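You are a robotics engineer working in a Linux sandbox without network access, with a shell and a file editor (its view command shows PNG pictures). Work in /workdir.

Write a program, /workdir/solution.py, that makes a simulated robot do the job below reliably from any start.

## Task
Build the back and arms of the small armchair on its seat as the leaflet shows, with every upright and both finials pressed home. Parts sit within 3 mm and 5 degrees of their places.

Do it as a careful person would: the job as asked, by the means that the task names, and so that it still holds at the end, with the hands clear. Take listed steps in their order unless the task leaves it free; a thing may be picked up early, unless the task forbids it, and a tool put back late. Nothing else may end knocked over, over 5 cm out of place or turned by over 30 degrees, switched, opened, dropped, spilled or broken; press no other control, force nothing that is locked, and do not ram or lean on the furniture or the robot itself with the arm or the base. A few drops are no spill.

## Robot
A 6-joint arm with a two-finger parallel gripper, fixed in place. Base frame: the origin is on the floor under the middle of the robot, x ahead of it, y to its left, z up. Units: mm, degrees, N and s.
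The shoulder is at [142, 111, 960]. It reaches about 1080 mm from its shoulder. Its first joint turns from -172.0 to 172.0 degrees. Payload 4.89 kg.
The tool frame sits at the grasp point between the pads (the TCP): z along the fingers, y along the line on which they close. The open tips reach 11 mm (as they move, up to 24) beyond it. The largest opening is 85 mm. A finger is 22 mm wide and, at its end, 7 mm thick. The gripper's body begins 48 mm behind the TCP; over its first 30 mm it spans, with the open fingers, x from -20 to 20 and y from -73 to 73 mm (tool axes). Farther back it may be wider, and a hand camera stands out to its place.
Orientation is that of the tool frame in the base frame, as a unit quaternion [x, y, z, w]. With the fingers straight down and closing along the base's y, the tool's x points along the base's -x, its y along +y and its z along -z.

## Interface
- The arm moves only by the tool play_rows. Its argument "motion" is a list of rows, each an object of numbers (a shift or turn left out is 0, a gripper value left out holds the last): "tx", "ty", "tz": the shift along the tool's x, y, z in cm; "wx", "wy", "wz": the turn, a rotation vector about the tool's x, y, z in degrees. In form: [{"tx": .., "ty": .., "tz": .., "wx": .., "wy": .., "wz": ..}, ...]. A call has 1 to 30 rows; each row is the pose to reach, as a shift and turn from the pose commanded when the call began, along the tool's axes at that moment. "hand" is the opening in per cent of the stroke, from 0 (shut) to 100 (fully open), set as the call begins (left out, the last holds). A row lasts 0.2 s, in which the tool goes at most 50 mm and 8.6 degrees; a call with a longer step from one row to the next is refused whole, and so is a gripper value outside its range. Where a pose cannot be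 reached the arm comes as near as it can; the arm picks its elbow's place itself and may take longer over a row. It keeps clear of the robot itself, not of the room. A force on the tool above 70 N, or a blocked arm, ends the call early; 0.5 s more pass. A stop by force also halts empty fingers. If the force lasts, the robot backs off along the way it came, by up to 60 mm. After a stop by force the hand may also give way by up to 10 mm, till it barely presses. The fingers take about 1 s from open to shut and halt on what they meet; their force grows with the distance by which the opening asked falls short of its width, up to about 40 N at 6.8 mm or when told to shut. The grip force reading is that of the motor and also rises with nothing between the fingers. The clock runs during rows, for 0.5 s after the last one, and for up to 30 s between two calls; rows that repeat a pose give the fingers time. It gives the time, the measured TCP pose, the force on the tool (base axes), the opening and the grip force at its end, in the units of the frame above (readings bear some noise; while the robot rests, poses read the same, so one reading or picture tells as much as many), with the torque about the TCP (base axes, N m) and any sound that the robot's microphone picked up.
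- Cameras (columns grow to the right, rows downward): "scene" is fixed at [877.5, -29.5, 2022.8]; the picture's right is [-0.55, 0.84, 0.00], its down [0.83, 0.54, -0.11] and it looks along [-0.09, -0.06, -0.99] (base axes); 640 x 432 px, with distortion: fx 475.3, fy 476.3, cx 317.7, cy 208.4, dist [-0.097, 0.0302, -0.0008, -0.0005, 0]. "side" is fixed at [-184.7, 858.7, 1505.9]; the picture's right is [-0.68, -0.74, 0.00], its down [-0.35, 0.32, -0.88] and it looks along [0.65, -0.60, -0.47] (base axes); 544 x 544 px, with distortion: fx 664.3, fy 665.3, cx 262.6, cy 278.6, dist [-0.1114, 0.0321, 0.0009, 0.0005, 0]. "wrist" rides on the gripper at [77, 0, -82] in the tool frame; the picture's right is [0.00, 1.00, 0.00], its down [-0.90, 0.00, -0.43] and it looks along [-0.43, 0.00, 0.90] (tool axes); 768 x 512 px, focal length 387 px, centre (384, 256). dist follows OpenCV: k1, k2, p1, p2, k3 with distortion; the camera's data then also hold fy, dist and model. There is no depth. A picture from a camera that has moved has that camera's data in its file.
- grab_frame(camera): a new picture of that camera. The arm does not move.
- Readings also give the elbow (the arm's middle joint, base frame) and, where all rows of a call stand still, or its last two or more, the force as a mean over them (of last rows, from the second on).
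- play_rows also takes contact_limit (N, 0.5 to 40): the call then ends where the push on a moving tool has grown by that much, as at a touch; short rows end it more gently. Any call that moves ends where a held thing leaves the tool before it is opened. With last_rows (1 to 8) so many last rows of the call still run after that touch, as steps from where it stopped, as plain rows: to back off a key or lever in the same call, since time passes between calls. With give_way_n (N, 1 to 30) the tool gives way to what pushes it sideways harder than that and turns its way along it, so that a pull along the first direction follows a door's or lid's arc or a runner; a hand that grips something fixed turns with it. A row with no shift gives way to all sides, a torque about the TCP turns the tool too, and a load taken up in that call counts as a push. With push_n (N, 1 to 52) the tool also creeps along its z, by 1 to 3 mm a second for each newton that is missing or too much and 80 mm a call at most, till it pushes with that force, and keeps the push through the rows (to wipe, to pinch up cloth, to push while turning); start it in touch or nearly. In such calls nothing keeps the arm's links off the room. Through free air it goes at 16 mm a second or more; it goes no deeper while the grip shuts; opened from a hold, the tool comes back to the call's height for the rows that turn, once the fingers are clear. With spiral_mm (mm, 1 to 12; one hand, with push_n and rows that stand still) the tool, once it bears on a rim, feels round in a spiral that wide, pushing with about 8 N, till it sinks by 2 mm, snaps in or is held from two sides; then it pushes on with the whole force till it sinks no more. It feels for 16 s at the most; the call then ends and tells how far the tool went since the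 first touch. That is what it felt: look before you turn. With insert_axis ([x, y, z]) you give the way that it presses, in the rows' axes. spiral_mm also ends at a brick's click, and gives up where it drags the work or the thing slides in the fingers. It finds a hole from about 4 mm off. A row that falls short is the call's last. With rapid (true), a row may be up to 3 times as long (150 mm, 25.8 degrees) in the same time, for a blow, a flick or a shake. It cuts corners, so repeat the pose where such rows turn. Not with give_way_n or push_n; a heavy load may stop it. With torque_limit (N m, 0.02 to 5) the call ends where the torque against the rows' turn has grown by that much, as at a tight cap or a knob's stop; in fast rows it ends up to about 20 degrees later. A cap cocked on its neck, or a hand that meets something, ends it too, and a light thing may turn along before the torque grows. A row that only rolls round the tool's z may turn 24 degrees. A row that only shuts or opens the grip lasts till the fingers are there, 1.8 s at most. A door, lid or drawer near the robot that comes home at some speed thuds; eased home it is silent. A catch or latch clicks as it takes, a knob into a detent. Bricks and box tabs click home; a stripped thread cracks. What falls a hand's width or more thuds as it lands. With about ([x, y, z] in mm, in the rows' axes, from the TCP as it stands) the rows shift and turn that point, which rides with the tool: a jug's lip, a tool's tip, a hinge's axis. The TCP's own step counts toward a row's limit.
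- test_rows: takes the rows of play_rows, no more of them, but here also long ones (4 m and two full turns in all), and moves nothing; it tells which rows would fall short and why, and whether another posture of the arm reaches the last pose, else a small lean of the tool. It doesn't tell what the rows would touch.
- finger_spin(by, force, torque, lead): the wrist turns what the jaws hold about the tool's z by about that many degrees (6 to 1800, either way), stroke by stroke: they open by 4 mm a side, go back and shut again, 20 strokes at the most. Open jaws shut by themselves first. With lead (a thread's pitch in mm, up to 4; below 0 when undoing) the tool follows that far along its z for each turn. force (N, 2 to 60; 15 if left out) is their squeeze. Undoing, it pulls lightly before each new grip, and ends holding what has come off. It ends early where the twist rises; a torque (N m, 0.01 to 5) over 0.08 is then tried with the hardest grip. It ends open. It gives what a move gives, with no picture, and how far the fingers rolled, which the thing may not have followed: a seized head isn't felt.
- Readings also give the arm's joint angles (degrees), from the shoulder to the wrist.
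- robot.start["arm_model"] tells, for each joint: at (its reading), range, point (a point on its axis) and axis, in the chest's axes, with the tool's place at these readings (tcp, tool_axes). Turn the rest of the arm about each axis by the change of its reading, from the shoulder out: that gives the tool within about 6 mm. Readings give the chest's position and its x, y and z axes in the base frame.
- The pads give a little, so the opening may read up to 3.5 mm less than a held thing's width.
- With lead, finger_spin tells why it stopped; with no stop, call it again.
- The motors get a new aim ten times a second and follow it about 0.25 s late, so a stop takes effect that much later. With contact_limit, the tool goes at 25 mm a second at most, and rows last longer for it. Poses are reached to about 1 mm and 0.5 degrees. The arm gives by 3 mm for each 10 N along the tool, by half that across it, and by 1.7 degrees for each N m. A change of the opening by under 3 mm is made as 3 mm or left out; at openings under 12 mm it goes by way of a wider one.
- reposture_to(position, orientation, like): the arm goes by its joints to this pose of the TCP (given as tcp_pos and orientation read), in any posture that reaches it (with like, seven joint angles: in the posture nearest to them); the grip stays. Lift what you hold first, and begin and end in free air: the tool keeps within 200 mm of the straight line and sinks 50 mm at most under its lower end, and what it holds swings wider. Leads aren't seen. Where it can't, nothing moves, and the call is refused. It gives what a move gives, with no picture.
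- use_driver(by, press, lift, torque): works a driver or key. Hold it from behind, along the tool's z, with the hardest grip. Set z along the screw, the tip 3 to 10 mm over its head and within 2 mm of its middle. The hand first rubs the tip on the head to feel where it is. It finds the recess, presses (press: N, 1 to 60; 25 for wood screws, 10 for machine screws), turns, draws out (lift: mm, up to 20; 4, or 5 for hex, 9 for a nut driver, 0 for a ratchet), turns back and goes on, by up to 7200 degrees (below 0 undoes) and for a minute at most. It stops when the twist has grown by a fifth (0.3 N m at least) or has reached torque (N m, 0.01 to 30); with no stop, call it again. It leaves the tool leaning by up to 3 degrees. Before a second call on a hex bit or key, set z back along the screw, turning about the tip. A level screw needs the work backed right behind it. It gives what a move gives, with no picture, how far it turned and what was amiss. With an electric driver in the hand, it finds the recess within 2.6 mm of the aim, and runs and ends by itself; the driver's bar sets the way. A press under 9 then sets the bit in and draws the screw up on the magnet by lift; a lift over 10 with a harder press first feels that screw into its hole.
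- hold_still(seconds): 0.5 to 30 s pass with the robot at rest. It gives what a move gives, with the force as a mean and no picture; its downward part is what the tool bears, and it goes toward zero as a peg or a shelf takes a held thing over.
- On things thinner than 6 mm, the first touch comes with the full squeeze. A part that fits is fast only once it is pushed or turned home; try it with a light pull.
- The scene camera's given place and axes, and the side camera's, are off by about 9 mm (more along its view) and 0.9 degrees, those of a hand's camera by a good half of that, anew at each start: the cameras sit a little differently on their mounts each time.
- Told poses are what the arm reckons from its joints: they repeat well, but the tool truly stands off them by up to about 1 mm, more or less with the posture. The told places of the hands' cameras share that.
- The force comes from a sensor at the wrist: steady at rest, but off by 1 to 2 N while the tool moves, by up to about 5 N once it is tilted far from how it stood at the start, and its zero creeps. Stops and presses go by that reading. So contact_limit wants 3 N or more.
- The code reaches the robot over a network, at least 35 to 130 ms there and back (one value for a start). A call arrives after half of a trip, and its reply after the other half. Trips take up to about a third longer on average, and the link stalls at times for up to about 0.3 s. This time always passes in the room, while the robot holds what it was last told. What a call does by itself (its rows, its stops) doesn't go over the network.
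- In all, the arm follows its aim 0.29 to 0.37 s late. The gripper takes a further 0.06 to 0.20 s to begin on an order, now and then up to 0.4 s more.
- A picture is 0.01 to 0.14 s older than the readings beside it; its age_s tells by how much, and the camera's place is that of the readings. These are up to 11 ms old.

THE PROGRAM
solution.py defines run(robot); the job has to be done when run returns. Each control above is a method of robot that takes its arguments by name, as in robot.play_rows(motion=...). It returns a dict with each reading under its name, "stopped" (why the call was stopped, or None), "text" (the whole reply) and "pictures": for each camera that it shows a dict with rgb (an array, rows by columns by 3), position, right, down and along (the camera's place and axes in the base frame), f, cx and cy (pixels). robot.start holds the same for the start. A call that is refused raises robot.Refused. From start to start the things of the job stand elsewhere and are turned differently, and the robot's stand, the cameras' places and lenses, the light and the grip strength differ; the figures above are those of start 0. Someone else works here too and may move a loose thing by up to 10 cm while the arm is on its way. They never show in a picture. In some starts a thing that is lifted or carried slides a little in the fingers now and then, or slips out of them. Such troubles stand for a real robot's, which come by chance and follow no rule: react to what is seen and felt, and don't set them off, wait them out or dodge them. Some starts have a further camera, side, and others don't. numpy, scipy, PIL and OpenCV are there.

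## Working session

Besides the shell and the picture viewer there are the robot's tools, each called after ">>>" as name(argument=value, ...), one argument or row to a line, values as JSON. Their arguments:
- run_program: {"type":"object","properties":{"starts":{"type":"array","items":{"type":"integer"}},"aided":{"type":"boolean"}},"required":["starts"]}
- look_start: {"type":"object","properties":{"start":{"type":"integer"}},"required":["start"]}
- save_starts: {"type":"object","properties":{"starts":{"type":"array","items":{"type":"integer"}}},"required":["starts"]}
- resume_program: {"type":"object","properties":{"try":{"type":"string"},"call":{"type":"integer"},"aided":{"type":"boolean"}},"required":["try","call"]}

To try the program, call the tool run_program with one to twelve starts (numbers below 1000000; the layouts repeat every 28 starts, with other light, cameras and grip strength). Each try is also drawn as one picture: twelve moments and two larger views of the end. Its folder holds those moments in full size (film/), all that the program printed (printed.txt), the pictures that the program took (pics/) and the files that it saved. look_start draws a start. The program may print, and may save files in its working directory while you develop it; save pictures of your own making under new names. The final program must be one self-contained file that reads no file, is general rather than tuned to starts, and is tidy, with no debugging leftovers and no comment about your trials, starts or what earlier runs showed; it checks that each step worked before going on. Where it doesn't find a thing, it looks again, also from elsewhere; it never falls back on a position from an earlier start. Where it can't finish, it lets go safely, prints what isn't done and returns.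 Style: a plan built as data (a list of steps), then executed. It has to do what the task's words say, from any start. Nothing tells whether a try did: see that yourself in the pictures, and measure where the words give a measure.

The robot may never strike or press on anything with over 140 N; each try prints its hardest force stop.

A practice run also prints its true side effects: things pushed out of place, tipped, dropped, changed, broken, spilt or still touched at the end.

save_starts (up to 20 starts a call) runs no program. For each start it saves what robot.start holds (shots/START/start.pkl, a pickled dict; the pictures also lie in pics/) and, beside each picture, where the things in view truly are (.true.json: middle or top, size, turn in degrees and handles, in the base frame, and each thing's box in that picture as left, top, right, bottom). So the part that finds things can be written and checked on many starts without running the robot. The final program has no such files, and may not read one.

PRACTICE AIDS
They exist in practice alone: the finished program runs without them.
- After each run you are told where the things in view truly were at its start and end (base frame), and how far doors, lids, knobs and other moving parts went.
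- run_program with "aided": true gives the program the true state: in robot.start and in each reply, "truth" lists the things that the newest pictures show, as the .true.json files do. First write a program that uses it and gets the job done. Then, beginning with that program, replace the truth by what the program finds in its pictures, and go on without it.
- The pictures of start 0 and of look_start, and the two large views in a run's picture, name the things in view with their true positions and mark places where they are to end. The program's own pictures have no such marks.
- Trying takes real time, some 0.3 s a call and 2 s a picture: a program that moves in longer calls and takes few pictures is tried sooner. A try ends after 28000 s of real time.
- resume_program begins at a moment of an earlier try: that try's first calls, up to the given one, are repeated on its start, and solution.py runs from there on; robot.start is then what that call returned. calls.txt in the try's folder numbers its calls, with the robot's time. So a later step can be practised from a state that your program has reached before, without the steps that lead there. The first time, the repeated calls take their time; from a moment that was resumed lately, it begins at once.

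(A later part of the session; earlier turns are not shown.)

View /workdir/pics/show.png

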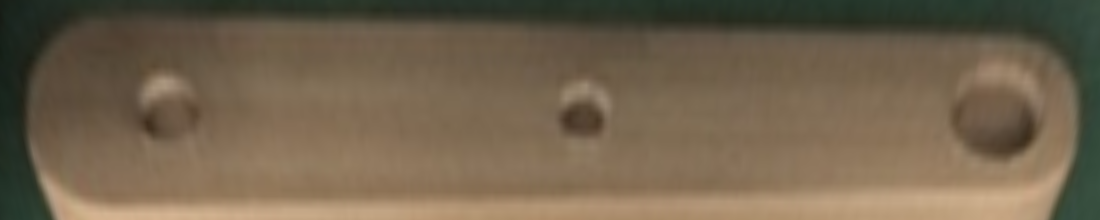

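```bash
cd /workdir && wc -l dev/p[1-4]*.py && cat dev/p1_geometry.py
```

```text
  294 dev/p1_geometry.py
  336 dev/p2_vision.py
  275 dev/p3_motion.py
  945 dev/p4_job.py
 1850 total
"""Builds the back and arms of the small armchair on its seat, in the leaflet's order.

The fixed camera finds things roughly; the wrist camera, calibrated on the seat's holes, finds them
exactly, both where they lie and in the fingers. Units: mm, degrees, N. Poses are 4x4 matrices.
"""
from contextlib import suppress
from dataclasses import dataclass, field
from functools import lru_cache
from itertools import cycle, product, takewhile

import cv2
import numpy as np
from scipy.ndimage import gaussian_filter1d, map_coordinates
from scipy.optimize import least_squares
from scipy.spatial.transform import Rotation


class Trouble(Exception):
    """A step did not work out, but may if tried again."""


class DeadEnd(Exception):
    """The job can't be taken further."""


# ---------------------------------------------------------------- frames

UP = np.array([0.0, 0.0, 1.0])
FINGERS_DOWN = np.diag([-1.0, 1.0, -1.0, 1.0])
inverse = np.linalg.inv
norm = np.linalg.norm


def frame(x=0.0, y=0.0, z=0.0, yaw=0.0, lean=0.0, roll=0.0):
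    """A pose; a positive lean swings its downward axis toward its heading."""
    pose = np.eye(4)
    if yaw or lean or roll:
        pose[:3, :3] = Rotation.from_euler("ZYX", [yaw, -lean, roll], degrees=True).as_matrix()
    pose[:3, 3] = x, y, z
    return pose


def coordinates(pose):
    """The arguments of frame() that give this pose."""
    yaw, pitch, roll = Rotation.from_matrix(pose[:3, :3]).as_euler("ZYX", degrees=True)
    return np.array([*pose[:3, 3], yaw, -pitch, roll])


def nudge(step):
    """The pose of a shift and a rotation vector."""
    pose = np.eye(4)
    pose[:3, :3] = Rotation.from_rotvec(step[3:], degrees=True).as_matrix()
    pose[:3, 3] = step[:3]
    return pose


def difference(a, b):
    """The shift and rotation vector that lead from pose a to pose b, in a's axes."""
    step = inverse(a) @ b
    return np.r_[step[:3, 3], Rotation.from_matrix(step[:3, :3]).as_rotvec(degrees=True)]


def moved(pose, points):
    return np.asarray(points, float) @ pose[:3, :3].T + pose[:3, 3]


def raised(pose, height):
    return frame(z=height) @ pose


def grounded(pose, points):
    """The pose raised or lowered until the lowest of its points is at z = 0."""
    return raised(pose, -moved(pose, points)[:, 2].min())


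def unit(vectors):
    return vectors / norm(vectors, axis=-1, keepdims=True)


def wrapped(angle):
    return (angle + 180) % 360 - 180


def arc(x, y, radius, first=0, last=360, count=12):
    angles = np.radians(np.linspace(first, last, count, endpoint=last - first < 360))
    return np.c_[x + radius * np.cos(angles), y + radius * np.sin(angles)]


def at_height(outline, z):
    return np.c_[outline, np.broadcast_to(z, len(outline))]


def mirrored(half):
    return np.vstack([half, half[::-1] * [1, -1]])


def rectangle(x, y, length, width):
    return np.array([[1, 1], [-1, 1], [-1, -1], [1, -1]]) * [length / 2, width / 2] + [x, y]


# ---------------------------------------------------------------- the kit

class Board:
    """A flat part: an anticlockwise outline, raised from z = 0 to its height.

    Here and for a turning, `rests` are its poses on a level plane, with its middle over the origin: the first is
    upright, and `flat` is the one that it is likely to fall into.
    """

    def __init__(self, name, outline, height, bevel=0.0, convex_pieces=None, falls=()):
        self.name, self.height, self.bevel = name, height, bevel
        self.pieces = [self.solid(piece, height) for piece in convex_pieces or [outline]]
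        sides = np.roll(outline, -1, axis=0) - outline
        lengths = norm(sides, axis=1)
        marks = np.arange(1.0, lengths.sum(), 3.0)
        index = np.searchsorted(np.cumsum(lengths), marks)
        back = (np.cumsum(lengths)[index] - marks)[:, None]
        self.along = at_height(unit(sides[index]), 0)
        self.rim = at_height(outline[index] + sides[index], 0) - back * self.along
        self.points = self.solid(self.rim[:, :2], height)
        self.centre = self.balance = self.points.mean(axis=0)
        self.rests = [grounded(turn @ frame(*-self.centre), self.points) for turn in (frame(), *falls)]
        self.flat = self.rests[0]

    @staticmethod
    def solid(outline, height):
        return np.vstack([at_height(outline, 0), at_height(outline, height)])

    def silhouette(self, eye):
        """Points on the contour as seen from the eye, and their outward directions."""
        outward = np.cross(self.along, UP)
        side_shows = np.sum((eye - self.rim) * outward, axis=1) > 0
        points, normals = [], []
        for z, sign in ((self.bevel, -1), (self.height - self.bevel, 1)):
            on_contour = side_shows != (sign * (eye[2] - z) > 0)
            points.append(self.rim[on_contour] + z * UP)
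            across = unit(np.cross(self.along[on_contour], points[-1] - eye))
            normals.append(across * np.sign(np.sum(across * (outward[on_contour] + sign * UP), axis=1))[:, None])
        return np.vstack(points), np.vstack(normals)


class Turning:
    """A turned part: (height, radius) pairs from its foot up, and the height it is held at."""

    def __init__(self, name, profile, held_at=60):
        self.name, self.held_at = name, held_at
        self.profile = np.array(profile, float)
        self.height = self.profile[-1, 0]
        rings = [at_height(arc(0, 0, radius), z) for z, radius in profile]
        self.pieces = [np.vstack(pair) for pair in zip(rings, rings[1:])]
        rings += [at_height(arc(0, 0, self.radius(z)), z) for z in range(8, int(self.height), 8)]
        self.points = np.vstack(rings)
        self.centre = self.height / 2 * UP
        heights = np.arange(self.height)
        self.balance = np.average(heights, weights=self.radius(heights) ** 2) * UP
        sides = [frame(lean=lean) @ frame(*-self.centre) for lean in np.arange(-96, -70, 0.25)]
        self.flat = min((grounded(side, self.points) for side in sides), key=lambda side: moved(side, self.balance)[2])
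        self.rests = [frame(), self.flat]
        marks = np.arange(3, self.height - 3, min(2.0, self.height / 30))
        self.marks = marks[(np.abs(self.radius(marks + 6) - self.radius(marks - 2)) < 1.6) | (self.height < 50)]
        shoulders = [z for (below, inner), (z, outer) in zip(profile, profile[1:]) if z - below < 1 and outer > inner]
        self.ends = [(z, sign, np.vstack([at_height(arc(0, 0, self.radius(z - sign * step), count=72), z - sign * step)
                                          for step in (0, 0.8, 1.7, 3, 5, 8, 12)]))
                     for z, sign in [(0, -1), (self.height, 1)] + [(z, -1) for z in shoulders]]

    def radius(self, z):
        return np.interp(z, *self.profile.T)

    def silhouette(self, eye):
        """Points on the contour as seen from the eye, and their outward directions."""
        toward = unit(eye * [1, 1, 0])
        side = np.cross(UP, toward)
        radii, slopes = self.radius(self.marks), self.radius(self.marks + 0.5) - self.radius(self.marks - 0.5)
        cosines = (radii + slopes * (eye[2] - self.marks)) / norm(eye[:2])
        marks, radii, slopes, cosines = (a[np.abs(cosines) < 0.8, None] for a in (self.marks, radii, slopes, cosines))
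        spokes = [cosines * toward + sign * np.sqrt(1 - cosines ** 2) * side for sign in (-1, 1)]
        points = [radii * spoke + marks * UP for spoke in spokes]
        outward = [spoke - slopes * UP for spoke in spokes]
        for z, sign, skin in self.ends:
            sight = unit(z * UP - eye)
            fan = arc(0, 0, 1, -60, 60, 15) @ [sign * unit(UP - sight * sight[2]), side]
            seen = (skin - eye) / ((skin - eye) @ sight)[:, None]
            points.append(skin[np.argmax(seen @ fan.T, axis=0)])
            outward.append(fan)
        return np.vstack(points), np.vstack(outward)


def bow(y):
    """How far the chair's back curves out behind the line of its posts."""
    return 26 * (1 - (y / 120) ** 2)


def bowed(y, offset):
    return np.c_[bow(y) + offset, y]


def rail_outline(y):
    return np.vstack([bowed(y, 10.3), bowed(y, -10.3)[::-1]])


def tenon(radius, shoulder):
    return [(0, radius - 1.7), (1.7, radius), (HOLE_DEPTH, radius), (HOLE_DEPTH + 0.1, shoulder)]


HOLE_DEPTH, CHAMFER = 16, 1.1
LONG_SPINDLE = Turning("long spindle", tenon(4.95, 6.6) + [(33, 6.6), (75, 7.5), (205, 4), (228, 4), (230, 2.5)])
BACK_POST = Turning("back post", tenon(6.95, 10.4) + [
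    (23, 10.4), (28, 9.2), (48, 12), (63, 12.8), (106, 8.9), (113, 12.1), (121, 12.1),
    (121.1, 8), (182, 8), (212, 6), (269, 6), (271, 5)])
SHORT_SPINDLE = Turning("short spindle", tenon(4.95, 6.6) + [
    (29, 6.6), (58, 7.5), (121, 6), (121.1, 4), (130, 4), (132, 2.5)])
ARM_STUMP = Turning("arm stump", tenon(5.95, 9) + [
    (23, 9), (27, 8), (46, 10.6), (60, 11.1), (103, 8), (115, 9), (121, 9), (121.1, 5), (130, 5), (132, 3.5)])
FINIAL = Turning("ball finial", [(0, 9.5), (6, 10.5), (6.5, 9.2), (11, 12), (17.6, 13.4), (24.8, 12.3), (30, 7.5)], 17)
ARM_OUTLINE = mirrored(np.vstack([arc(1.6, 1.9, 14.5, 0, 89), arc(-176.8, 3, 17.5, 89, 180)]))
CHAIR_ARM = Board("chair arm", ARM_OUTLINE, 18, 1.5, None,
                  [frame(roll=90) @ frame(yaw=-1.3), frame(yaw=180, roll=-90) @ frame(yaw=1.3), frame(lean=180)])
RAIL_STATIONS = np.linspace(-141.5, 141.5, 25)
CREST_RAIL = Board("crest rail", rail_outline(RAIL_STATIONS), 42, 1,
                   [rail_outline(RAIL_STATIONS[i:i + 3]) for i in range(0, 24, 2)],
                   [frame(lean=-90), frame(lean=-90) @ frame(yaw=180), frame(lean=180)])
TALL_RACK = Board("tall rack", rectangle(0, 0, 220, 110), 36)
SHORT_RACK = Board("short rack", rectangle(0, 0, 170, 110), 36)
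SEAT = Board("seat", mirrored(np.vstack([bowed(np.linspace(0.1, 120, 9), 26), arc(-2, 120, 29, 25, 90),
                                         arc(-174, 119, 30, 90, 180)])), 22)
SEAT.pieces += [Board.solid(cleat * [1, sign], 14) for sign in (-1, 1) for cleat in (
    rectangle(-26, 158, 44, 18), rectangle(-133, 158, 44, 18), rectangle(59, 43, 18, 44), rectangle(-213, 43, 18, 44))]
LEAFLET = Board("leaflet", rectangle(0, 0, 174, 420), 277)
LEAFLET.pieces = [at_height(rectangle(x, 0, 14.5, 420), 1.6 * (rectangle(x, 0, 14.5, 420)[:, 0] + 87))
                  for x in np.linspace(-80, 80, 12)]

# What each rack holds, as (shape, x, y, z) in the rack's frame.
STOCK = {
    TALL_RACK: [(LONG_SPINDLE, -84, 0, 8)] + [(shape, x, y, 8) for shape, x in (
        (LONG_SPINDLE, -28), (LONG_SPINDLE, 28), (BACK_POST, 84)) for y in (-28, 28)],
    SHORT_RACK: [(shape, x, y, z) for shape, x, z in (
        (FINIAL, -56, 36), (SHORT_SPINDLE, 0, 8), (ARM_STUMP, 56, 8)) for y in (-28, 28)],
}

# The seat's frame lies on the table midway between the posts, x toward the back.
FOOT = SEAT.height - HOLE_DEPTH
SIDES = (-120, 120)
SPINDLE_ROW = (-76, -38, 0, 38, 76)
SEAT_HOLES = np.array([(bow(y), y, 5) for y in SPINDLE_ROW]
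                      + [(x, y, radius) for x, radius in ((0, 7), (-83, 5), (-166, 6)) for y in SIDES])
POST_TOP = FOOT + BACK_POST.height
ARM_LEVEL = FOOT + 121
RAIL_LEVEL = FOOT + 216
FINIAL_LEVEL = POST_TOP - 12
TABLE_HEIGHT = 740
NOWHERE = frame(-3000)


@dataclass(eq=False)
class Thing:
    """Something on the table, or propped on other things; its pose is relative to its carrier, if it has one."""
    shape: object
    pose: np.ndarray = field(default_factory=lambda: NOWHERE)
    carrier: object = None
    load: list = field(default_factory=list)
    propped: bool = False

    @property
    def place(self):
        return self.pose if self.carrier is None else self.carrier.place @ self.pose

    @property
    def lying(self):
        return self.place[2, 2] < 0.7

    @property
    def rest(self):
        """The resting pose of its shape that is nearest to its attitude."""
        return max(self.shape.rests, key=lambda rest: rest[2, :3] @ self.place[2, :3])

    def put(self, pose, carrier=None):
        if self.carrier is not None:
            self.carrier.load.remove(self)
        self.pose, self.carrier, self.propped = pose, carrier, False
        if carrier is not None:
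            carrier.load.append(self)

    def pieces(self):
        """Its convex pieces and those of its load, in its own frame."""
        return self.shape.pieces + [moved(part.pose, piece) for part in self.load for piece in part.pieces()]


def stocked_rack(shape):
    rack = Thing(shape)
    for part, x, y, z in STOCK[shape]:
        Thing(part).put(frame(x, y, z), rack)
    return rack
```

```bash
cd /workdir && cat dev/p2_vision.py
```

```text
# ---------------------------------------------------------------- seeing

TABLE_AREA = (480, -900, 1300, 760)
TABLE_TINT = (-0.16, -0.07)
GLARE = 220
FINGER_ROW = 288


class View:
    """A picture with its camera; rows from `last_row` on are hidden by the fingers."""

    def __init__(self, picture, last_row=None):
        self.told = np.eye(4)
        axes = np.array([picture["right"], picture["down"], picture["along"]], float).T
        self.told[:3, :3] = Rotation.from_matrix(axes).as_matrix()
        self.told[:3, 3] = picture["position"]
        self.pose = self.told
        self.focus = np.array([picture["f"], picture.get("fy", picture["f"])])
        self.centre = np.array([picture["cx"], picture["cy"]])
        self.distortion = picture.get("dist", np.zeros(5))
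        self.rgb = np.asarray(picture["rgb"], np.float32)
        self.size = np.array([self.rgb.shape[1], last_row or self.rgb.shape[0]])

    @property
    def eye(self):
        return self.pose[:3, 3]

    def project(self, points):
        local = (np.asarray(points) - self.eye) @ self.pose[:3, :3]
        x, y = np.moveaxis(local[..., :2] / np.maximum(local[..., 2:], 1), -1, 0)
        k1, k2, p1, p2, k3 = self.distortion
        r2 = np.minimum(x * x + y * y, 2)
        gain = 1 + r2 * (k1 + r2 * (k2 + r2 * k3))
        bent = np.stack([x * gain + 2 * p1 * x * y + p2 * (r2 + 2 * x * x),
                         y * gain + 2 * p2 * x * y + p1 * (r2 + 2 * y * y)], axis=-1)
        return bent * self.focus + self.centre

    def on_level(self, pixel, z):
        sight = self.pose[:3, :3] @ np.r_[(pixel - self.centre) / self.focus, 1]
        return self.eye + sight * (z - self.eye[2]) / sight[2]

    def shows(self, pixels, border=2):
        return np.all((pixels > border) & (pixels < self.size - border), axis=-1)

    @staticmethod
    def sample(image, pixels):
        return map_coordinates(image, [pixels[..., 1], pixels[..., 0]], order=1, mode="nearest")

    def tints(self):
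        """Red over green and red over blue, counted from the table's own colour."""
        red, green, blue = np.moveaxis(cv2.GaussianBlur(self.rgb, (0, 0), 0.6) + 6, -1, 0)
        red = np.where(red > 250, np.maximum(red, 0.96 * green ** 2 / blue), red)  # as it was before glare cut it off
        tints = np.stack([(red - green) / (red + green), (red - blue) / (red + blue)], axis=-1)
        table = tints[green ** 2 > 1.35 * red * blue]
        return np.moveaxis(tints - (np.median(table, axis=0) if len(table) > 5000 else TABLE_TINT), -1, 0)

    def woodness(self):
        """1 on wood, -1 on anything else."""
        over_green, over_blue = self.tints()
        return np.clip(np.minimum((over_green - 0.14) / 0.04, (over_blue - 0.15) / 0.05), -1, 1)

    def greenness(self):
        """1 on the bare table, 0 on anything else."""
        over_green, over_blue = self.tints()
        return 1.0 * ((over_green < 0.055) & (np.abs(over_blue) < 0.1))

    def brightness(self):
        return cv2.GaussianBlur(self.rgb[..., 1:].mean(axis=2), (0, 0), 0.5)


class Chart:
    """A grid over a level plane."""

    def __init__(self, area, cell, z=0.0):
        self.corner, self.cell, self.z = np.array(area[:2], float), cell, z
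        x, y = np.meshgrid(np.arange(area[0], area[2], cell), np.arange(area[1], area[3], cell))
        self.points = np.stack([x, y, np.full(x.shape, float(z))], axis=-1)
        self.shape = x.shape

    @classmethod
    def around(cls, point, span, cell, z=0.0):
        half = cell * np.ceil(span / cell)
        return cls((*(point[:2] - half), *(point[:2] + half + cell / 2)), cell, z)

    def shift(self, pose):
        self.points, self.corner = moved(pose, self.points), self.corner + pose[:2, 3]

    def cells(self, points):
        """The rows and columns under the points."""
        cells = np.round((points[:, 1::-1] - self.corner[::-1]) / self.cell).astype(int)
        return tuple(np.clip(cells, 0, np.array(self.shape) - 1).T)

    def lay_out(self, view, image):
        """The image as it falls on the plane, and 0 where the view doesn't reach."""
        pixels = view.project(self.points)
        return (view.sample(image, pixels) * view.shows(pixels, 0)).astype(np.float32)

    def paint(self, image, points, value):
        hull = cv2.convexHull(np.round((points[:, :2] - self.corner) / self.cell * 16).astype(np.int32))
        cv2.fillConvexPoly(image, hull, float(value), shift=4)

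    def shadow(self, pieces, pose, eye):
        """The cells that the pieces hide from the eye."""
        mask = np.zeros(self.shape, np.float32)
        for piece in pieces:
            sight = moved(pose, piece) - eye
            self.paint(mask, eye + sight * np.clip((self.z - eye[2]) / np.minimum(sight[:, 2:], -1), 0, 8), 1)
        return mask

    def grown(self, image, margin):
        size = 2 * int(round(margin / self.cell)) + 1
        return cv2.dilate(image, cv2.getStructuringElement(cv2.MORPH_ELLIPSE, (size, size)))

    def best_match(self, image, stencils, allowed=1):
        """The (score, x, y, yaw) at which one of the stencils, keyed by yaw, fits best."""
        best = (-np.inf, 0, 0, 0)
        for yaw, stencil in stencils:
            scores = cv2.filter2D(image, -1, stencil, borderType=cv2.BORDER_CONSTANT) * allowed
            cell = np.unravel_index(np.argmax(scores), scores.shape)
            best = max(best, (float(scores[cell]), *self.points[cell][:2], float(yaw)))
        return best


def match_shape(chart, wood, pieces, yaws, eye, anchor=None, within=np.inf):
    """Finds pieces on a chart of woodness, as they would look at the anchor or right under the eye.

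    Returns the share of them that fits, and their pose.
    """
    anchor = eye if anchor is None else anchor
    base = frame(*anchor[:2], chart.z)
    reach = max(norm(piece[:, :2], axis=1).max() for piece in pieces)
    height = max(piece[:, 2].max() for piece in pieces)
    slant = (norm(anchor[:2] - eye[:2]) + reach) * height / max(eye[2] - chart.z - height, 100)
    patch = Chart.around(anchor, reach + slant + 25, chart.cell, chart.z)

    def inside(yaw):
        return patch.shadow(pieces, base @ frame(yaw=yaw), eye)

    def stencil(yaw):
        mask = inside(yaw)
        return mask - 0.5 * (patch.grown(mask, 16) - patch.grown(mask, 4))

    allowed = norm(chart.points[..., :2] - anchor[:2], axis=-1) < within
    score, x, y, yaw = chart.best_match(wood, ((yaw, stencil(yaw)) for yaw in yaws), allowed)
    return score / np.abs(stencil(yaw)).sum(), frame(x, y, chart.z, yaw)


def match_holes(view, near, z):
    """The seat's pose to a few mm, by the pattern of its dark holes."""
    chart = Chart.around(near, 330, 2.0, z + SEAT.height)
    light = chart.lay_out(view, view.brightness())
    ground = cv2.medianBlur(np.clip(light, 0, 255).astype(np.uint8), 15).astype(np.float32)
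    on_wood = cv2.medianBlur(((chart.lay_out(view, view.woodness()) > 0) | (light > GLARE)).astype(np.uint8), 15)
    dark = cv2.GaussianBlur(np.clip(1 - light / (ground + 1), 0, 0.6) * on_wood, (0, 0), 1.2)
    patch = Chart.around(np.zeros(2), 215, chart.cell)

    def stencil(yaw):
        mask = np.zeros(patch.shape, np.float32)
        for x, y, _ in moved(frame(yaw=yaw), SEAT_HOLES):
            patch.paint(mask, arc(x, y, 2), 1)
        return mask / mask.sum()

    score, x, y, yaw = chart.best_match(dark, ((yaw, stencil(yaw)) for yaw in range(-180, 180, 2)))
    return frame(x, y, z, yaw) if score > 0.25 else None


def hole_centre(view, light, guess, radius, reach):
    """The pixel at the middle of a seat hole's mouth, or None where it doesn't show clearly near the guess."""
    patch = Chart.around(guess, reach + radius, 0.5, guess[2])
    if not view.shows(view.project(guess), 6):
        return None
    values = view.sample(light, view.project(patch.points))
    ground = np.percentile(values, 65)
    if values.min() > 0.6 * ground:
        return None
    blurred = cv2.GaussianBlur(np.minimum(values, 0.8 * ground), (0, 0), 5)
    blurred[norm(patch.points - guess, axis=-1) > reach] = ground
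    centre = patch.points[np.unravel_index(blurred.argmin(), blurred.shape)].copy()
    spokes = at_height(arc(0, 0, 1, count=48), 0)
    radii = np.arange(radius + 4, radius - 3, -0.1)
    for _ in range(4):
        pixels = view.project(centre + spokes[:, None] * radii[:, None])
        values = view.sample(light, pixels)
        fall = -gaussian_filter1d(values, 2.5, axis=1, order=1)
        past_rim = np.cumsum(values < 0.66 * np.median(values[:, :8], axis=1).clip(0.8 * ground)[:, None], axis=1) > 0
        steepest = np.argmax(past_rim[:, :-1] & (np.diff(fall, axis=1) <= 0), axis=1)
        rim = (centre + spokes * radii[steepest, None])[(steepest > 3) & view.shows(pixels[:, 20], 0), :2]
        if len(rim) < 28:
            return None
        circle = least_squares(lambda c: np.r_[norm(rim - c[:2], axis=1) - c[2], c[2] - radius], [*centre[:2], radius],
                               loss="soft_l1", f_scale=0.15)
        centre[:2] = circle.x[:2]
    clear = np.median(np.abs(circle.fun)) < 0.3 and abs(circle.x[2] - radius) < 0.7
    return view.project(centre) if clear else None


def calibrate(views, seat):
    """Fits the wrist camera's true mounting and the seat's pose to the holes in all views."""
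    holes = at_height(SEAT_HOLES[:, :2], SEAT.height - CHAMFER)
    sightings = []
    for view in views:
        light = view.brightness()
        for hole, radius in zip(holes, SEAT_HOLES[:, 2]):
            pixel = hole_centre(view, light, moved(seat, hole), radius, 9)
            if pixel is not None:
                sightings.append((view, hole, pixel))
    if len(sightings) < 4 * len(views):
        raise Trouble("the seat's holes don't show clearly")

    def misfit(x):
        pose = seat @ frame(*x[6:])
        for view in views:
            view.pose = view.told @ nudge(x[:6])
        errors = [view.project(moved(pose, hole)) - pixel for view, hole, pixel in sightings]
        return np.r_[np.ravel(errors), x[:3] / 10, x[3:6], (pose[2, 3] - TABLE_HEIGHT) / 2]

    fit = least_squares(misfit, np.zeros(10), loss="soft_l1", f_scale=0.5)
    return nudge(fit.x[:6]), seat @ frame(*fit.x[6:]), np.median(np.abs(misfit(fit.x)))


def find_edges(view, pixels, normals, span, on_green):
    """How far along each normal the clearest edge lies, and whether there is one."""
    steps = np.arange(-span - 2, span + 2.01, 0.25)
    lines = pixels[:, None] + normals[:, None] * steps[:, None]
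    colours = np.stack([view.sample(view.rgb[..., c], lines) for c in range(3)], axis=-1)
    slopes = 4 * gaussian_filter1d(colours, 3, axis=1, order=1)
    strength = slopes[..., 1] - slopes[..., 0] if on_green else norm(slopes, axis=-1) / 2
    peaks = (strength >= np.roll(strength, 1, axis=1)) & (strength > np.roll(strength, -1, axis=1))
    peaks &= np.abs(steps) <= span
    best = np.argmax(peaks * np.sqrt(np.maximum(strength, 0)) * np.exp(-0.5 * (steps / span) ** 2), axis=1)
    rows = np.arange(len(best))
    before, peak, after = (strength[rows, np.clip(best + k, 0, len(steps) - 1)] for k in (-1, 0, 1))
    offsets = steps[best] + 0.125 * (after - before) / np.maximum(2 * peak - before - after, 1e-6)
    return offsets, peaks[rows, best] & (peak > 1.5)


def fit_contour(view, shape, pose, spread, span, on_green=False, about=np.eye(4), above=-np.inf):
    """Refines a pose by the shape's contour; returns it and the share of the contour that fits.

    spread: the expected error of each shift and turn of the frame `about`; span: the search in pixels;
    above: the height in the shape's frame below which it is hidden.
    """
    x = np.zeros(7)  # the last unknown is how far blur pushes all edges outward

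    def posed(x):
        return pose @ about @ nudge(x[:6] * spread) @ inverse(about)

    for search in (span, span, max(span / 2, 2), max(span / 4, 2), 2):
        eye = moved(inverse(posed(x)), view.eye)
        points, outward = shape.silhouette(eye)
        pixels, along, away = (view.project(moved(posed(x), points + 0.1 * step))
                               for step in (0, unit(np.cross(outward, points - eye)), outward))
        normals = unit(along - pixels)[:, ::-1] * [1, -1]
        normals *= np.sign(np.sum(normals * (away - pixels), axis=1))[:, None]
        offsets, clear = find_edges(view, pixels, normals, search, on_green)
        shown = view.shows(pixels, 4) & (points[:, 2] > above)
        points, normals, edges = (a[shown & clear] for a in (points, normals, pixels + normals * offsets[:, None]))

        def misfit(x):
            return np.sum((view.project(moved(posed(x), points)) - edges) * normals, axis=1) + 0.5 * x[6]

        for _ in range(5):
            errors = misfit(x)
            slopes = np.stack([(misfit(x + 1e-3 * axis) - errors) / 1e-3 for axis in np.eye(7)], axis=1)
            weighted = slopes.T / (1 + (errors / (search / 4)) ** 2) / search
            x = x - np.linalg.solve(weighted @ slopes + np.eye(7), weighted @ errors + x)
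    return posed(x), np.sum(np.abs(misfit(x)) < 1.2) / max(shown.sum(), 20)


def post_top(view, place, guesses):
    """The share of a post's top that fits, sought at some offsets from its place, and that top's middle."""
    foot = place - BACK_POST.height * UP
    fits = [fit_contour(view, BACK_POST, frame(*foot + guess), [2, 2, 0, 0, 0, 0], 10, above=BACK_POST.height - 12)
            for guess in guesses]
    pose, share = max(fits, key=lambda fit: fit[1])
    return share, moved(pose, BACK_POST.height * UP)


def turned_as_seen(view, pose):
    """The rail's pose, turned over if need be: only the spindles' holes tell its underside from its top."""
    top_shows, row = moved(inverse(pose), view.eye)[2] > 0, np.array(SPINDLE_ROW)
    spots = [moved(pose, at_height(bowed(y, 0), CREST_RAIL.height * top_shows)) for y in (row, row + 19)]
    holes, wood = view.sample(view.brightness() + 1, view.project(spots))
    return pose @ frame(z=CREST_RAIL.height, roll=180) if (np.median(holes / wood) < 0.8) == top_shows else pose


def marks_on_seat(view, chart, chair):
    """1 where a fallen part darkens the seat's top with its flanks and shadow, -1 on the rest of it, 0 elsewhere."""
    top = chart.shadow([at_height(SEAT.rim[:, :2], SEAT.height)], chair.pose, view.eye)
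    holes = [at_height(arc(*hole), SEAT.height) for hole in SEAT_HOLES]
    hidden = chart.shadow(holes + chair.pieces()[len(SEAT.pieces):], chair.pose, view.eye)
    light = chart.lay_out(view, view.brightness())
    bare = 1 - chart.grown(np.maximum.reduce([1 - top, hidden, np.float32(light == 0)]), 6)
    ground = -chart.grown(-chart.grown(light, 24), 24)
    dark = np.clip((0.86 - light / (ground + 1)) / 0.05, -1, 1)
    return bare * -chart.grown(-chart.grown(np.where(bare > 0, dark, -1), 12), 14)


def table_top(view):
    """A chart of the table's area, and the cells of it that the table covers."""
    chart = Chart(TABLE_AREA, 4.0, TABLE_HEIGHT)
    green = (chart.lay_out(view, view.greenness()) > 0.5).astype(np.uint8)
    _, labels, stats, _ = cv2.connectedComponentsWithStats(cv2.morphologyEx(green, cv2.MORPH_OPEN, np.ones((7, 7))))
    areas = stats[:, cv2.CC_STAT_AREA]
    if len(areas) < 2:
        raise Trouble("the table isn't to be seen")
    top = np.zeros(chart.shape, np.float32)
    chart.paint(top, chart.points[(labels > 0) & (areas[labels] > areas[1:].max() / 5)], 1)
    return chart, top


class Survey:
    """Where a picture shows wood on the table."""

    def __init__(self, view, chart, top):
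        self.view, self.chart = view, chart
        wood = chart.lay_out(view, view.woodness())
        self.wood = np.where(chart.grown(top, 30) > 0, wood, -1)
        bare = chart.lay_out(view, view.greenness()) > 0.5
        self.paper = top * np.where(bare | (wood > 0), -1, 1).astype(np.float32)

    def discount(self, thing):
        """Leaves a known thing out of later searches."""
        known = self.chart.grown(self.chart.shadow(thing.pieces(), thing.place, self.view.eye), 6) > 0
        self.wood[known] = np.minimum(self.wood[known], 0)
        if thing.shape is SEAT:
            self.wood += marks_on_seat(self.view, self.chart, thing)

    def find(self, thing):
        """The pose of the best match and the share of it that fits."""
        image = self.paper if thing.shape is LEAFLET else self.wood
        own, laden = ([moved(thing.rest, piece) for piece in pieces] for pieces in (thing.shape.pieces, thing.pieces()))
        _, pose = match_shape(self.chart, image, own, range(0, 360, 6), self.view.eye)
        yaws = coordinates(pose)[3] + np.add.outer([0, 180], np.arange(-12, 13, 2)).ravel()
        share, pose = match_shape(self.chart, image, laden, yaws, self.view.eye, pose[:3, 3], 200)
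        return pose @ thing.rest, share
```

```bash
cd /workdir && cat dev/p3_motion.py
```

```text
# ---------------------------------------------------------------- moving

BASE_AXIS = np.array([60.0, 0.0, 960.0])
ARM_LENGTH, WRIST_OFFSET, WRIST_LINK, TOOL_LENGTH = 817.0, 134.0, 99.7, 241.7
CAMERA = np.array([77.0, 0.0, -82.0])
SIGHT = unit(np.array([-0.16, 0.0, 1.0]))
STROKE = 85.0
CLEARANCE = 24


def tool_pose(point, yaw, lean):
    """The fingers at a point, leaning toward a heading, with the camera behind them."""
    return frame(*point, yaw, lean) @ FINGERS_DOWN


def backed(pose, distance):
    return pose @ frame(z=-distance)


def advanced(pose, distance):
    """A tool pose shifted level along its heading."""
    return frame(*moved(frame(yaw=coordinates(pose @ FINGERS_DOWN)[3]), (distance, 0, 0))) @ pose


def bearing(point):
    return np.degrees(np.arctan2(point[1] - BASE_AXIS[1], point[0] - BASE_AXIS[0]))


def viewing_pose(target, yaw, lean, distance):
    """The tool pose that has the target in the middle of the picture's free part."""
    return tool_pose(target, yaw, lean) @ frame(*-(CAMERA + distance * SIGHT))


def in_sight(pose, points):
    """Whether the wrist camera shows all points clear of the fingers from this tool pose."""
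    x, y, z = (moved(inverse(pose), points) - CAMERA).T
    return np.all((x < 0.09 * z) & (x > -0.52 * z) & (np.abs(y) < 0.85 * z))


def posture(pose):
    """The arm at this tool pose: spare reach, first joint, wrist bend, last joint, wrist housings."""
    axis = pose[:3, 2]
    wrist = pose[:3, 3] - TOOL_LENGTH * axis - BASE_AXIS
    swing = np.arctan2(wrist[1], wrist[0]) - np.arcsin(min(WRIST_OFFSET / norm(wrist[:2]), 1))
    left = np.array([-np.sin(swing), np.cos(swing), 0])
    out = unit(np.cross(axis, left))
    housings = wrist - WRIST_LINK * out - np.outer([0, 0.5, 1], WRIST_OFFSET * left)
    roll = -np.degrees(np.arctan2(-out @ pose[:3, 1], -out @ pose[:3, 0]))
    return (ARM_LENGTH - norm(housings[2]), np.degrees(swing), np.degrees(np.arccos(left @ axis)), roll,
            np.vstack([housings, wrist - WRIST_LINK / 2 * out, wrist]) + BASE_AXIS)


def reachable(pose, spare=5):
    slack, _, bend, roll, _ = posture(pose)
    return spare < slack < 600 and abs(bend - 90) < 73 - spare and abs(roll) < 169 - spare


def block(low, high):
    axes = [np.linspace(a, b, int(np.ceil((b - a) / 9)) + 1) for a, b in zip(low, high)]
    return np.stack(np.meshgrid(*axes), axis=-1).reshape(-1, 3)


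def tip_reach(gap):
    """How far the finger tips stand out beyond the TCP."""
    return 24 - 13 * (gap / STROKE) ** 2


@lru_cache(maxsize=None)
def hand_points(gap):
    """Points all over the gripper and its camera, in the tool frame."""
    tip, half = tip_reach(gap), gap / 2
    stations = np.array([(tip, 11, half + 7.5), (tip - 20, 11, half + 8), (tip - 36, 12, half + 16),
                         (tip - 46, 14, half + 31), (tip - 57, 19, half + 35),
                         (-58 - gap / 4, 19, 62 + gap / 8), (-98, 19, 62 + gap / 8)])
    levels = np.arange(tip, -98, -4)
    depths, widths = (np.interp(-levels, -stations[:, 0], column) for column in stations.T[1:])
    finger = np.vstack([block((-depth, half, z), (depth, width, z)) for z, depth, width in zip(levels, depths, widths)])
    body = np.vstack([at_height(arc(0, 0, 40, count=20), z) for z in range(-95, -250, -12)])
    return np.vstack([finger, finger * [1, -1, 1], body,
                      block((-56, -18, -125), (-32, 18, -76)), block((40, -14, -122), (98, 14, -80))])


class Relief:
    """The height of everything on the table, for keeping the hand clear."""

    def __init__(self, table, things):
        self.chart = Chart(TABLE_AREA, 3.0)
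        self.table = table
        self.heights = np.full(self.chart.shape, table, np.float32)
        pieces = [moved(thing.place, piece) for thing in things for piece in thing.shape.pieces]
        for piece in sorted(pieces, key=lambda piece: piece[:, 2].max()):
            self.chart.paint(self.heights, piece, piece[:, 2].max())
        self.widened = {}

    def room(self, points, margin):
        """The least height of the points over anything within the margin around them."""
        if margin not in self.widened:
            self.widened[margin] = self.chart.grown(self.heights, margin)
        return (points[:, 2] - self.widened[margin][self.chart.cells(points)]).min()

    def bedded(self, shape, pose, margin):
        """A part's pose, tipped lengthwise and raised until it rests on whatever lies within the margin under it."""
        x, y, _ = pose[:3, np.argmax(np.ptp(shape.points, axis=0))]
        pivot = frame(*moved(pose, shape.balance), np.degrees(np.arctan2(y, x)))
        tipped = (pivot @ frame(lean=lean) @ inverse(pivot) @ pose for lean in np.arange(-30, 30.1, 0.5))
        return min((raised(pose, -self.room(moved(pose, shape.points), margin)) for pose in tipped),
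                   key=lambda pose: moved(pose, shape.balance)[2])

    def allows(self, pose, points, margin, over=None, spare=5):
        """Whether the arm reaches this pose with these points of the tool frame and its wrist clear."""
        return (reachable(pose, spare) and self.room(posture(pose)[4], 70) > 70
                and self.room(moved(pose, points), margin) > (margin if over is None else over))

    def leeway(self, poses, points):
        """The widest margin that the hand has at all these poses, or 0."""
        fitting = takewhile(lambda margin: all(self.allows(pose, points, margin, 2) for pose in poses), (3, 6, 9, 12))
        return max(fitting, default=0)


def hand_coordinates(pose):
    """Coordinates of a tool pose, with the yaw counted the way the last joint can turn to it."""
    values = coordinates(pose @ FINGERS_DOWN)
    _, swing, _, roll, _ = posture(pose)
    values[3] = swing - roll + wrapped(values[3] - swing + roll)
    return values


def between(a, b, step, turn, eased=False):
    """Tool poses on the line between two sets of hand coordinates."""
    count = max(norm(b[:3] - a[:3]) / step, np.abs(b[3:] - a[3:]).sum() / turn)
    count = int(count * (1.6 if eased else 1)) + 1 + eased
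    shares = np.arange(1, count + 1) / count
    if eased:
        shares = (1 - np.cos(np.pi * shares)) / 2
    return [frame(*(a + share * (b - a))) @ FINGERS_DOWN for share in shares]


def route(start, goal, relief, points):
    """Corners of a free way, or None: straight, or else up, drawn in toward the base as need be, and down."""
    a, b = hand_coordinates(start), hand_coordinates(goal)
    known = {}

    def free(first, last, margin=CLEARANCE):
        key = (*first, *last, margin)
        if key not in known:
            known[key] = all(relief.allows(pose, points, margin, spare=1) for pose in between(first, last, 9, 3))
        return known[key]

    def ways_out(end, height):
        for pull in (0, 60, 120, 200, 280):
            top = end - np.r_[pull * unit(end[:2] - BASE_AXIS[:2]), min(end[2] - height, 0), 0, 0, 0]
            for share in (1, 0.5, 0) if pull else (1,):
                corner = np.r_[end[:2], end[2] + share * (top[2] - end[2]), end[3:]]
                if free(top, top) and free(end, corner, 2) and free(corner, top, 2):
                    yield pull, [corner, top]
                    break

    if free(a, b):
        return [a, b]
    for height in relief.table + np.arange(90, 500, 25):
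        pairs = [(pull_a + pull_b, [a, *out, *back[::-1], b])
                 for pull_a, out in ways_out(a, height) for pull_b, back in ways_out(b, height)]
        for _, corners in sorted(pairs, key=lambda pair: pair[0]):
            if free(corners[2], corners[3]):
                return corners
    return None


class Hand:
    """The gripper, moved relative to its measured pose."""

    def __init__(self, robot):
        self.robot, self.reading = robot, robot.start
        self.heard = ""
        self.load = []
        self.free_force = np.zeros(3)

    @property
    def place(self):
        pose = frame(*self.reading["tcp_pos"])
        pose[:3, :3] = Rotation.from_quat(self.reading["orientation"]).as_matrix()
        return pose

    @property
    def gap(self):
        return self.reading["finger_gap"]

    @property
    def force(self):
        return np.array(self.reading.get("mean force", self.reading["contact_force"]))

    @property
    def push(self):
        return self.force - self.free_force

    def tare(self):
        """Takes the present force as that of free air, and listens afresh."""
        self.free_force, self.heard = self.force, ""

    def play(self, steps, **options):
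        """Plays shifts and turns in the tool's axes; returns whether they ran to their end."""
        names = ("tx", "ty", "tz", "wx", "wy", "wz")
        rows = [dict(zip(names, map(float, step / [10, 10, 10, 1, 1, 1]))) for step in np.array(steps)]
        try:
            self.reading = self.robot.play_rows(motion=rows, **options)
        except self.robot.Refused as refusal:
            raise Trouble(f"a move was refused ({refusal})") from refusal
        self.heard += str(self.reading.get("heard", ""))
        return not self.reading["stopped"]

    def glide(self, goal, step=40, **options):
        """Moves straight through free air."""
        poses = between(hand_coordinates(self.place), hand_coordinates(goal), step, 7, eased=True)
        for first in range(0, len(poses), 28):
            steps = [difference(self.place, pose) for pose in poses[first:first + 28]]
            if not self.play(steps + steps[-1:] * 2, **options):
                raise Trouble(f"the hand was {self.reading['stopped']}")
        if norm(self.place[:3, 3] - goal[:3, 3]) > 12:
            raise Trouble("the hand fell short of its goal")

    def settle(self, goal):
        """Glides gently to the goal and trims off what error is left."""
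        for _ in range(3):
            self.glide(goal, 12, contact_limit=8)
            error = difference(self.place, goal)
            if norm(error[:3]) < 0.7 and norm(error[3:]) < 0.3:
                return

    def shift(self, way, step, limit=None):
        """Moves by a vector in base axes; returns False where the push against it grew by the limit."""
        count = int(norm(way) / step) + 1
        local = np.r_[way @ self.place[:3, :3], 0, 0, 0] / count
        before = self.force
        for done in range(0, count, 27):
            steps = [local * (k + 1) for k in range(min(27, count - done))]
            if not self.play(steps + steps[-1:] * 3, **({"contact_limit": limit} if limit else {})):
                return False
            if limit and (before - self.force) @ unit(way) > limit - 1:
                return False
        return True

    def lift(self, height):
        """Moves up; returns False where something holds the hand down or the load leaves it."""
        level = self.place[2, 3] + height
        for _ in range(8):
            if self.shift((level - self.place[2, 3]) * UP, 3, limit=6):
                return True
            if self.push[2] < -5 or "left the tool" in str(self.reading["stopped"]):
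                break
        return False

    def press(self, most, rocking=()):
        """Pushes down ever harder, then rocks by these shifts, until a joint snaps; returns whether it did."""
        pushes = [0, 0]
        for _ in range(14):
            pushes.append(self.push[2])
            sliding = 10 < pushes[-1] < pushes[-3] + 1 or pushes[-1] < max(pushes) - 12
            if "snap" in self.heard or pushes[-1] > most or sliding:
                break
            self.shift(-2.5 * UP, 1)
        for way in rocking:
            if "snap" not in self.heard and self.push[2] > 10:
                self.shift(way, 1)
        self.relax()
        return "snap" in self.heard

    def relax(self):
        """Gives way until the force is back at its value in free air."""
        for _ in range(4):
            if norm(self.push) < 3.5:
                return
            self.shift(self.push * [0.2, 0.2, 0.4], 3)

    def set_gap(self, gap):
        self.play(np.zeros((7, 6)), hand=float(min(100, 100 * gap / STROKE)))
```

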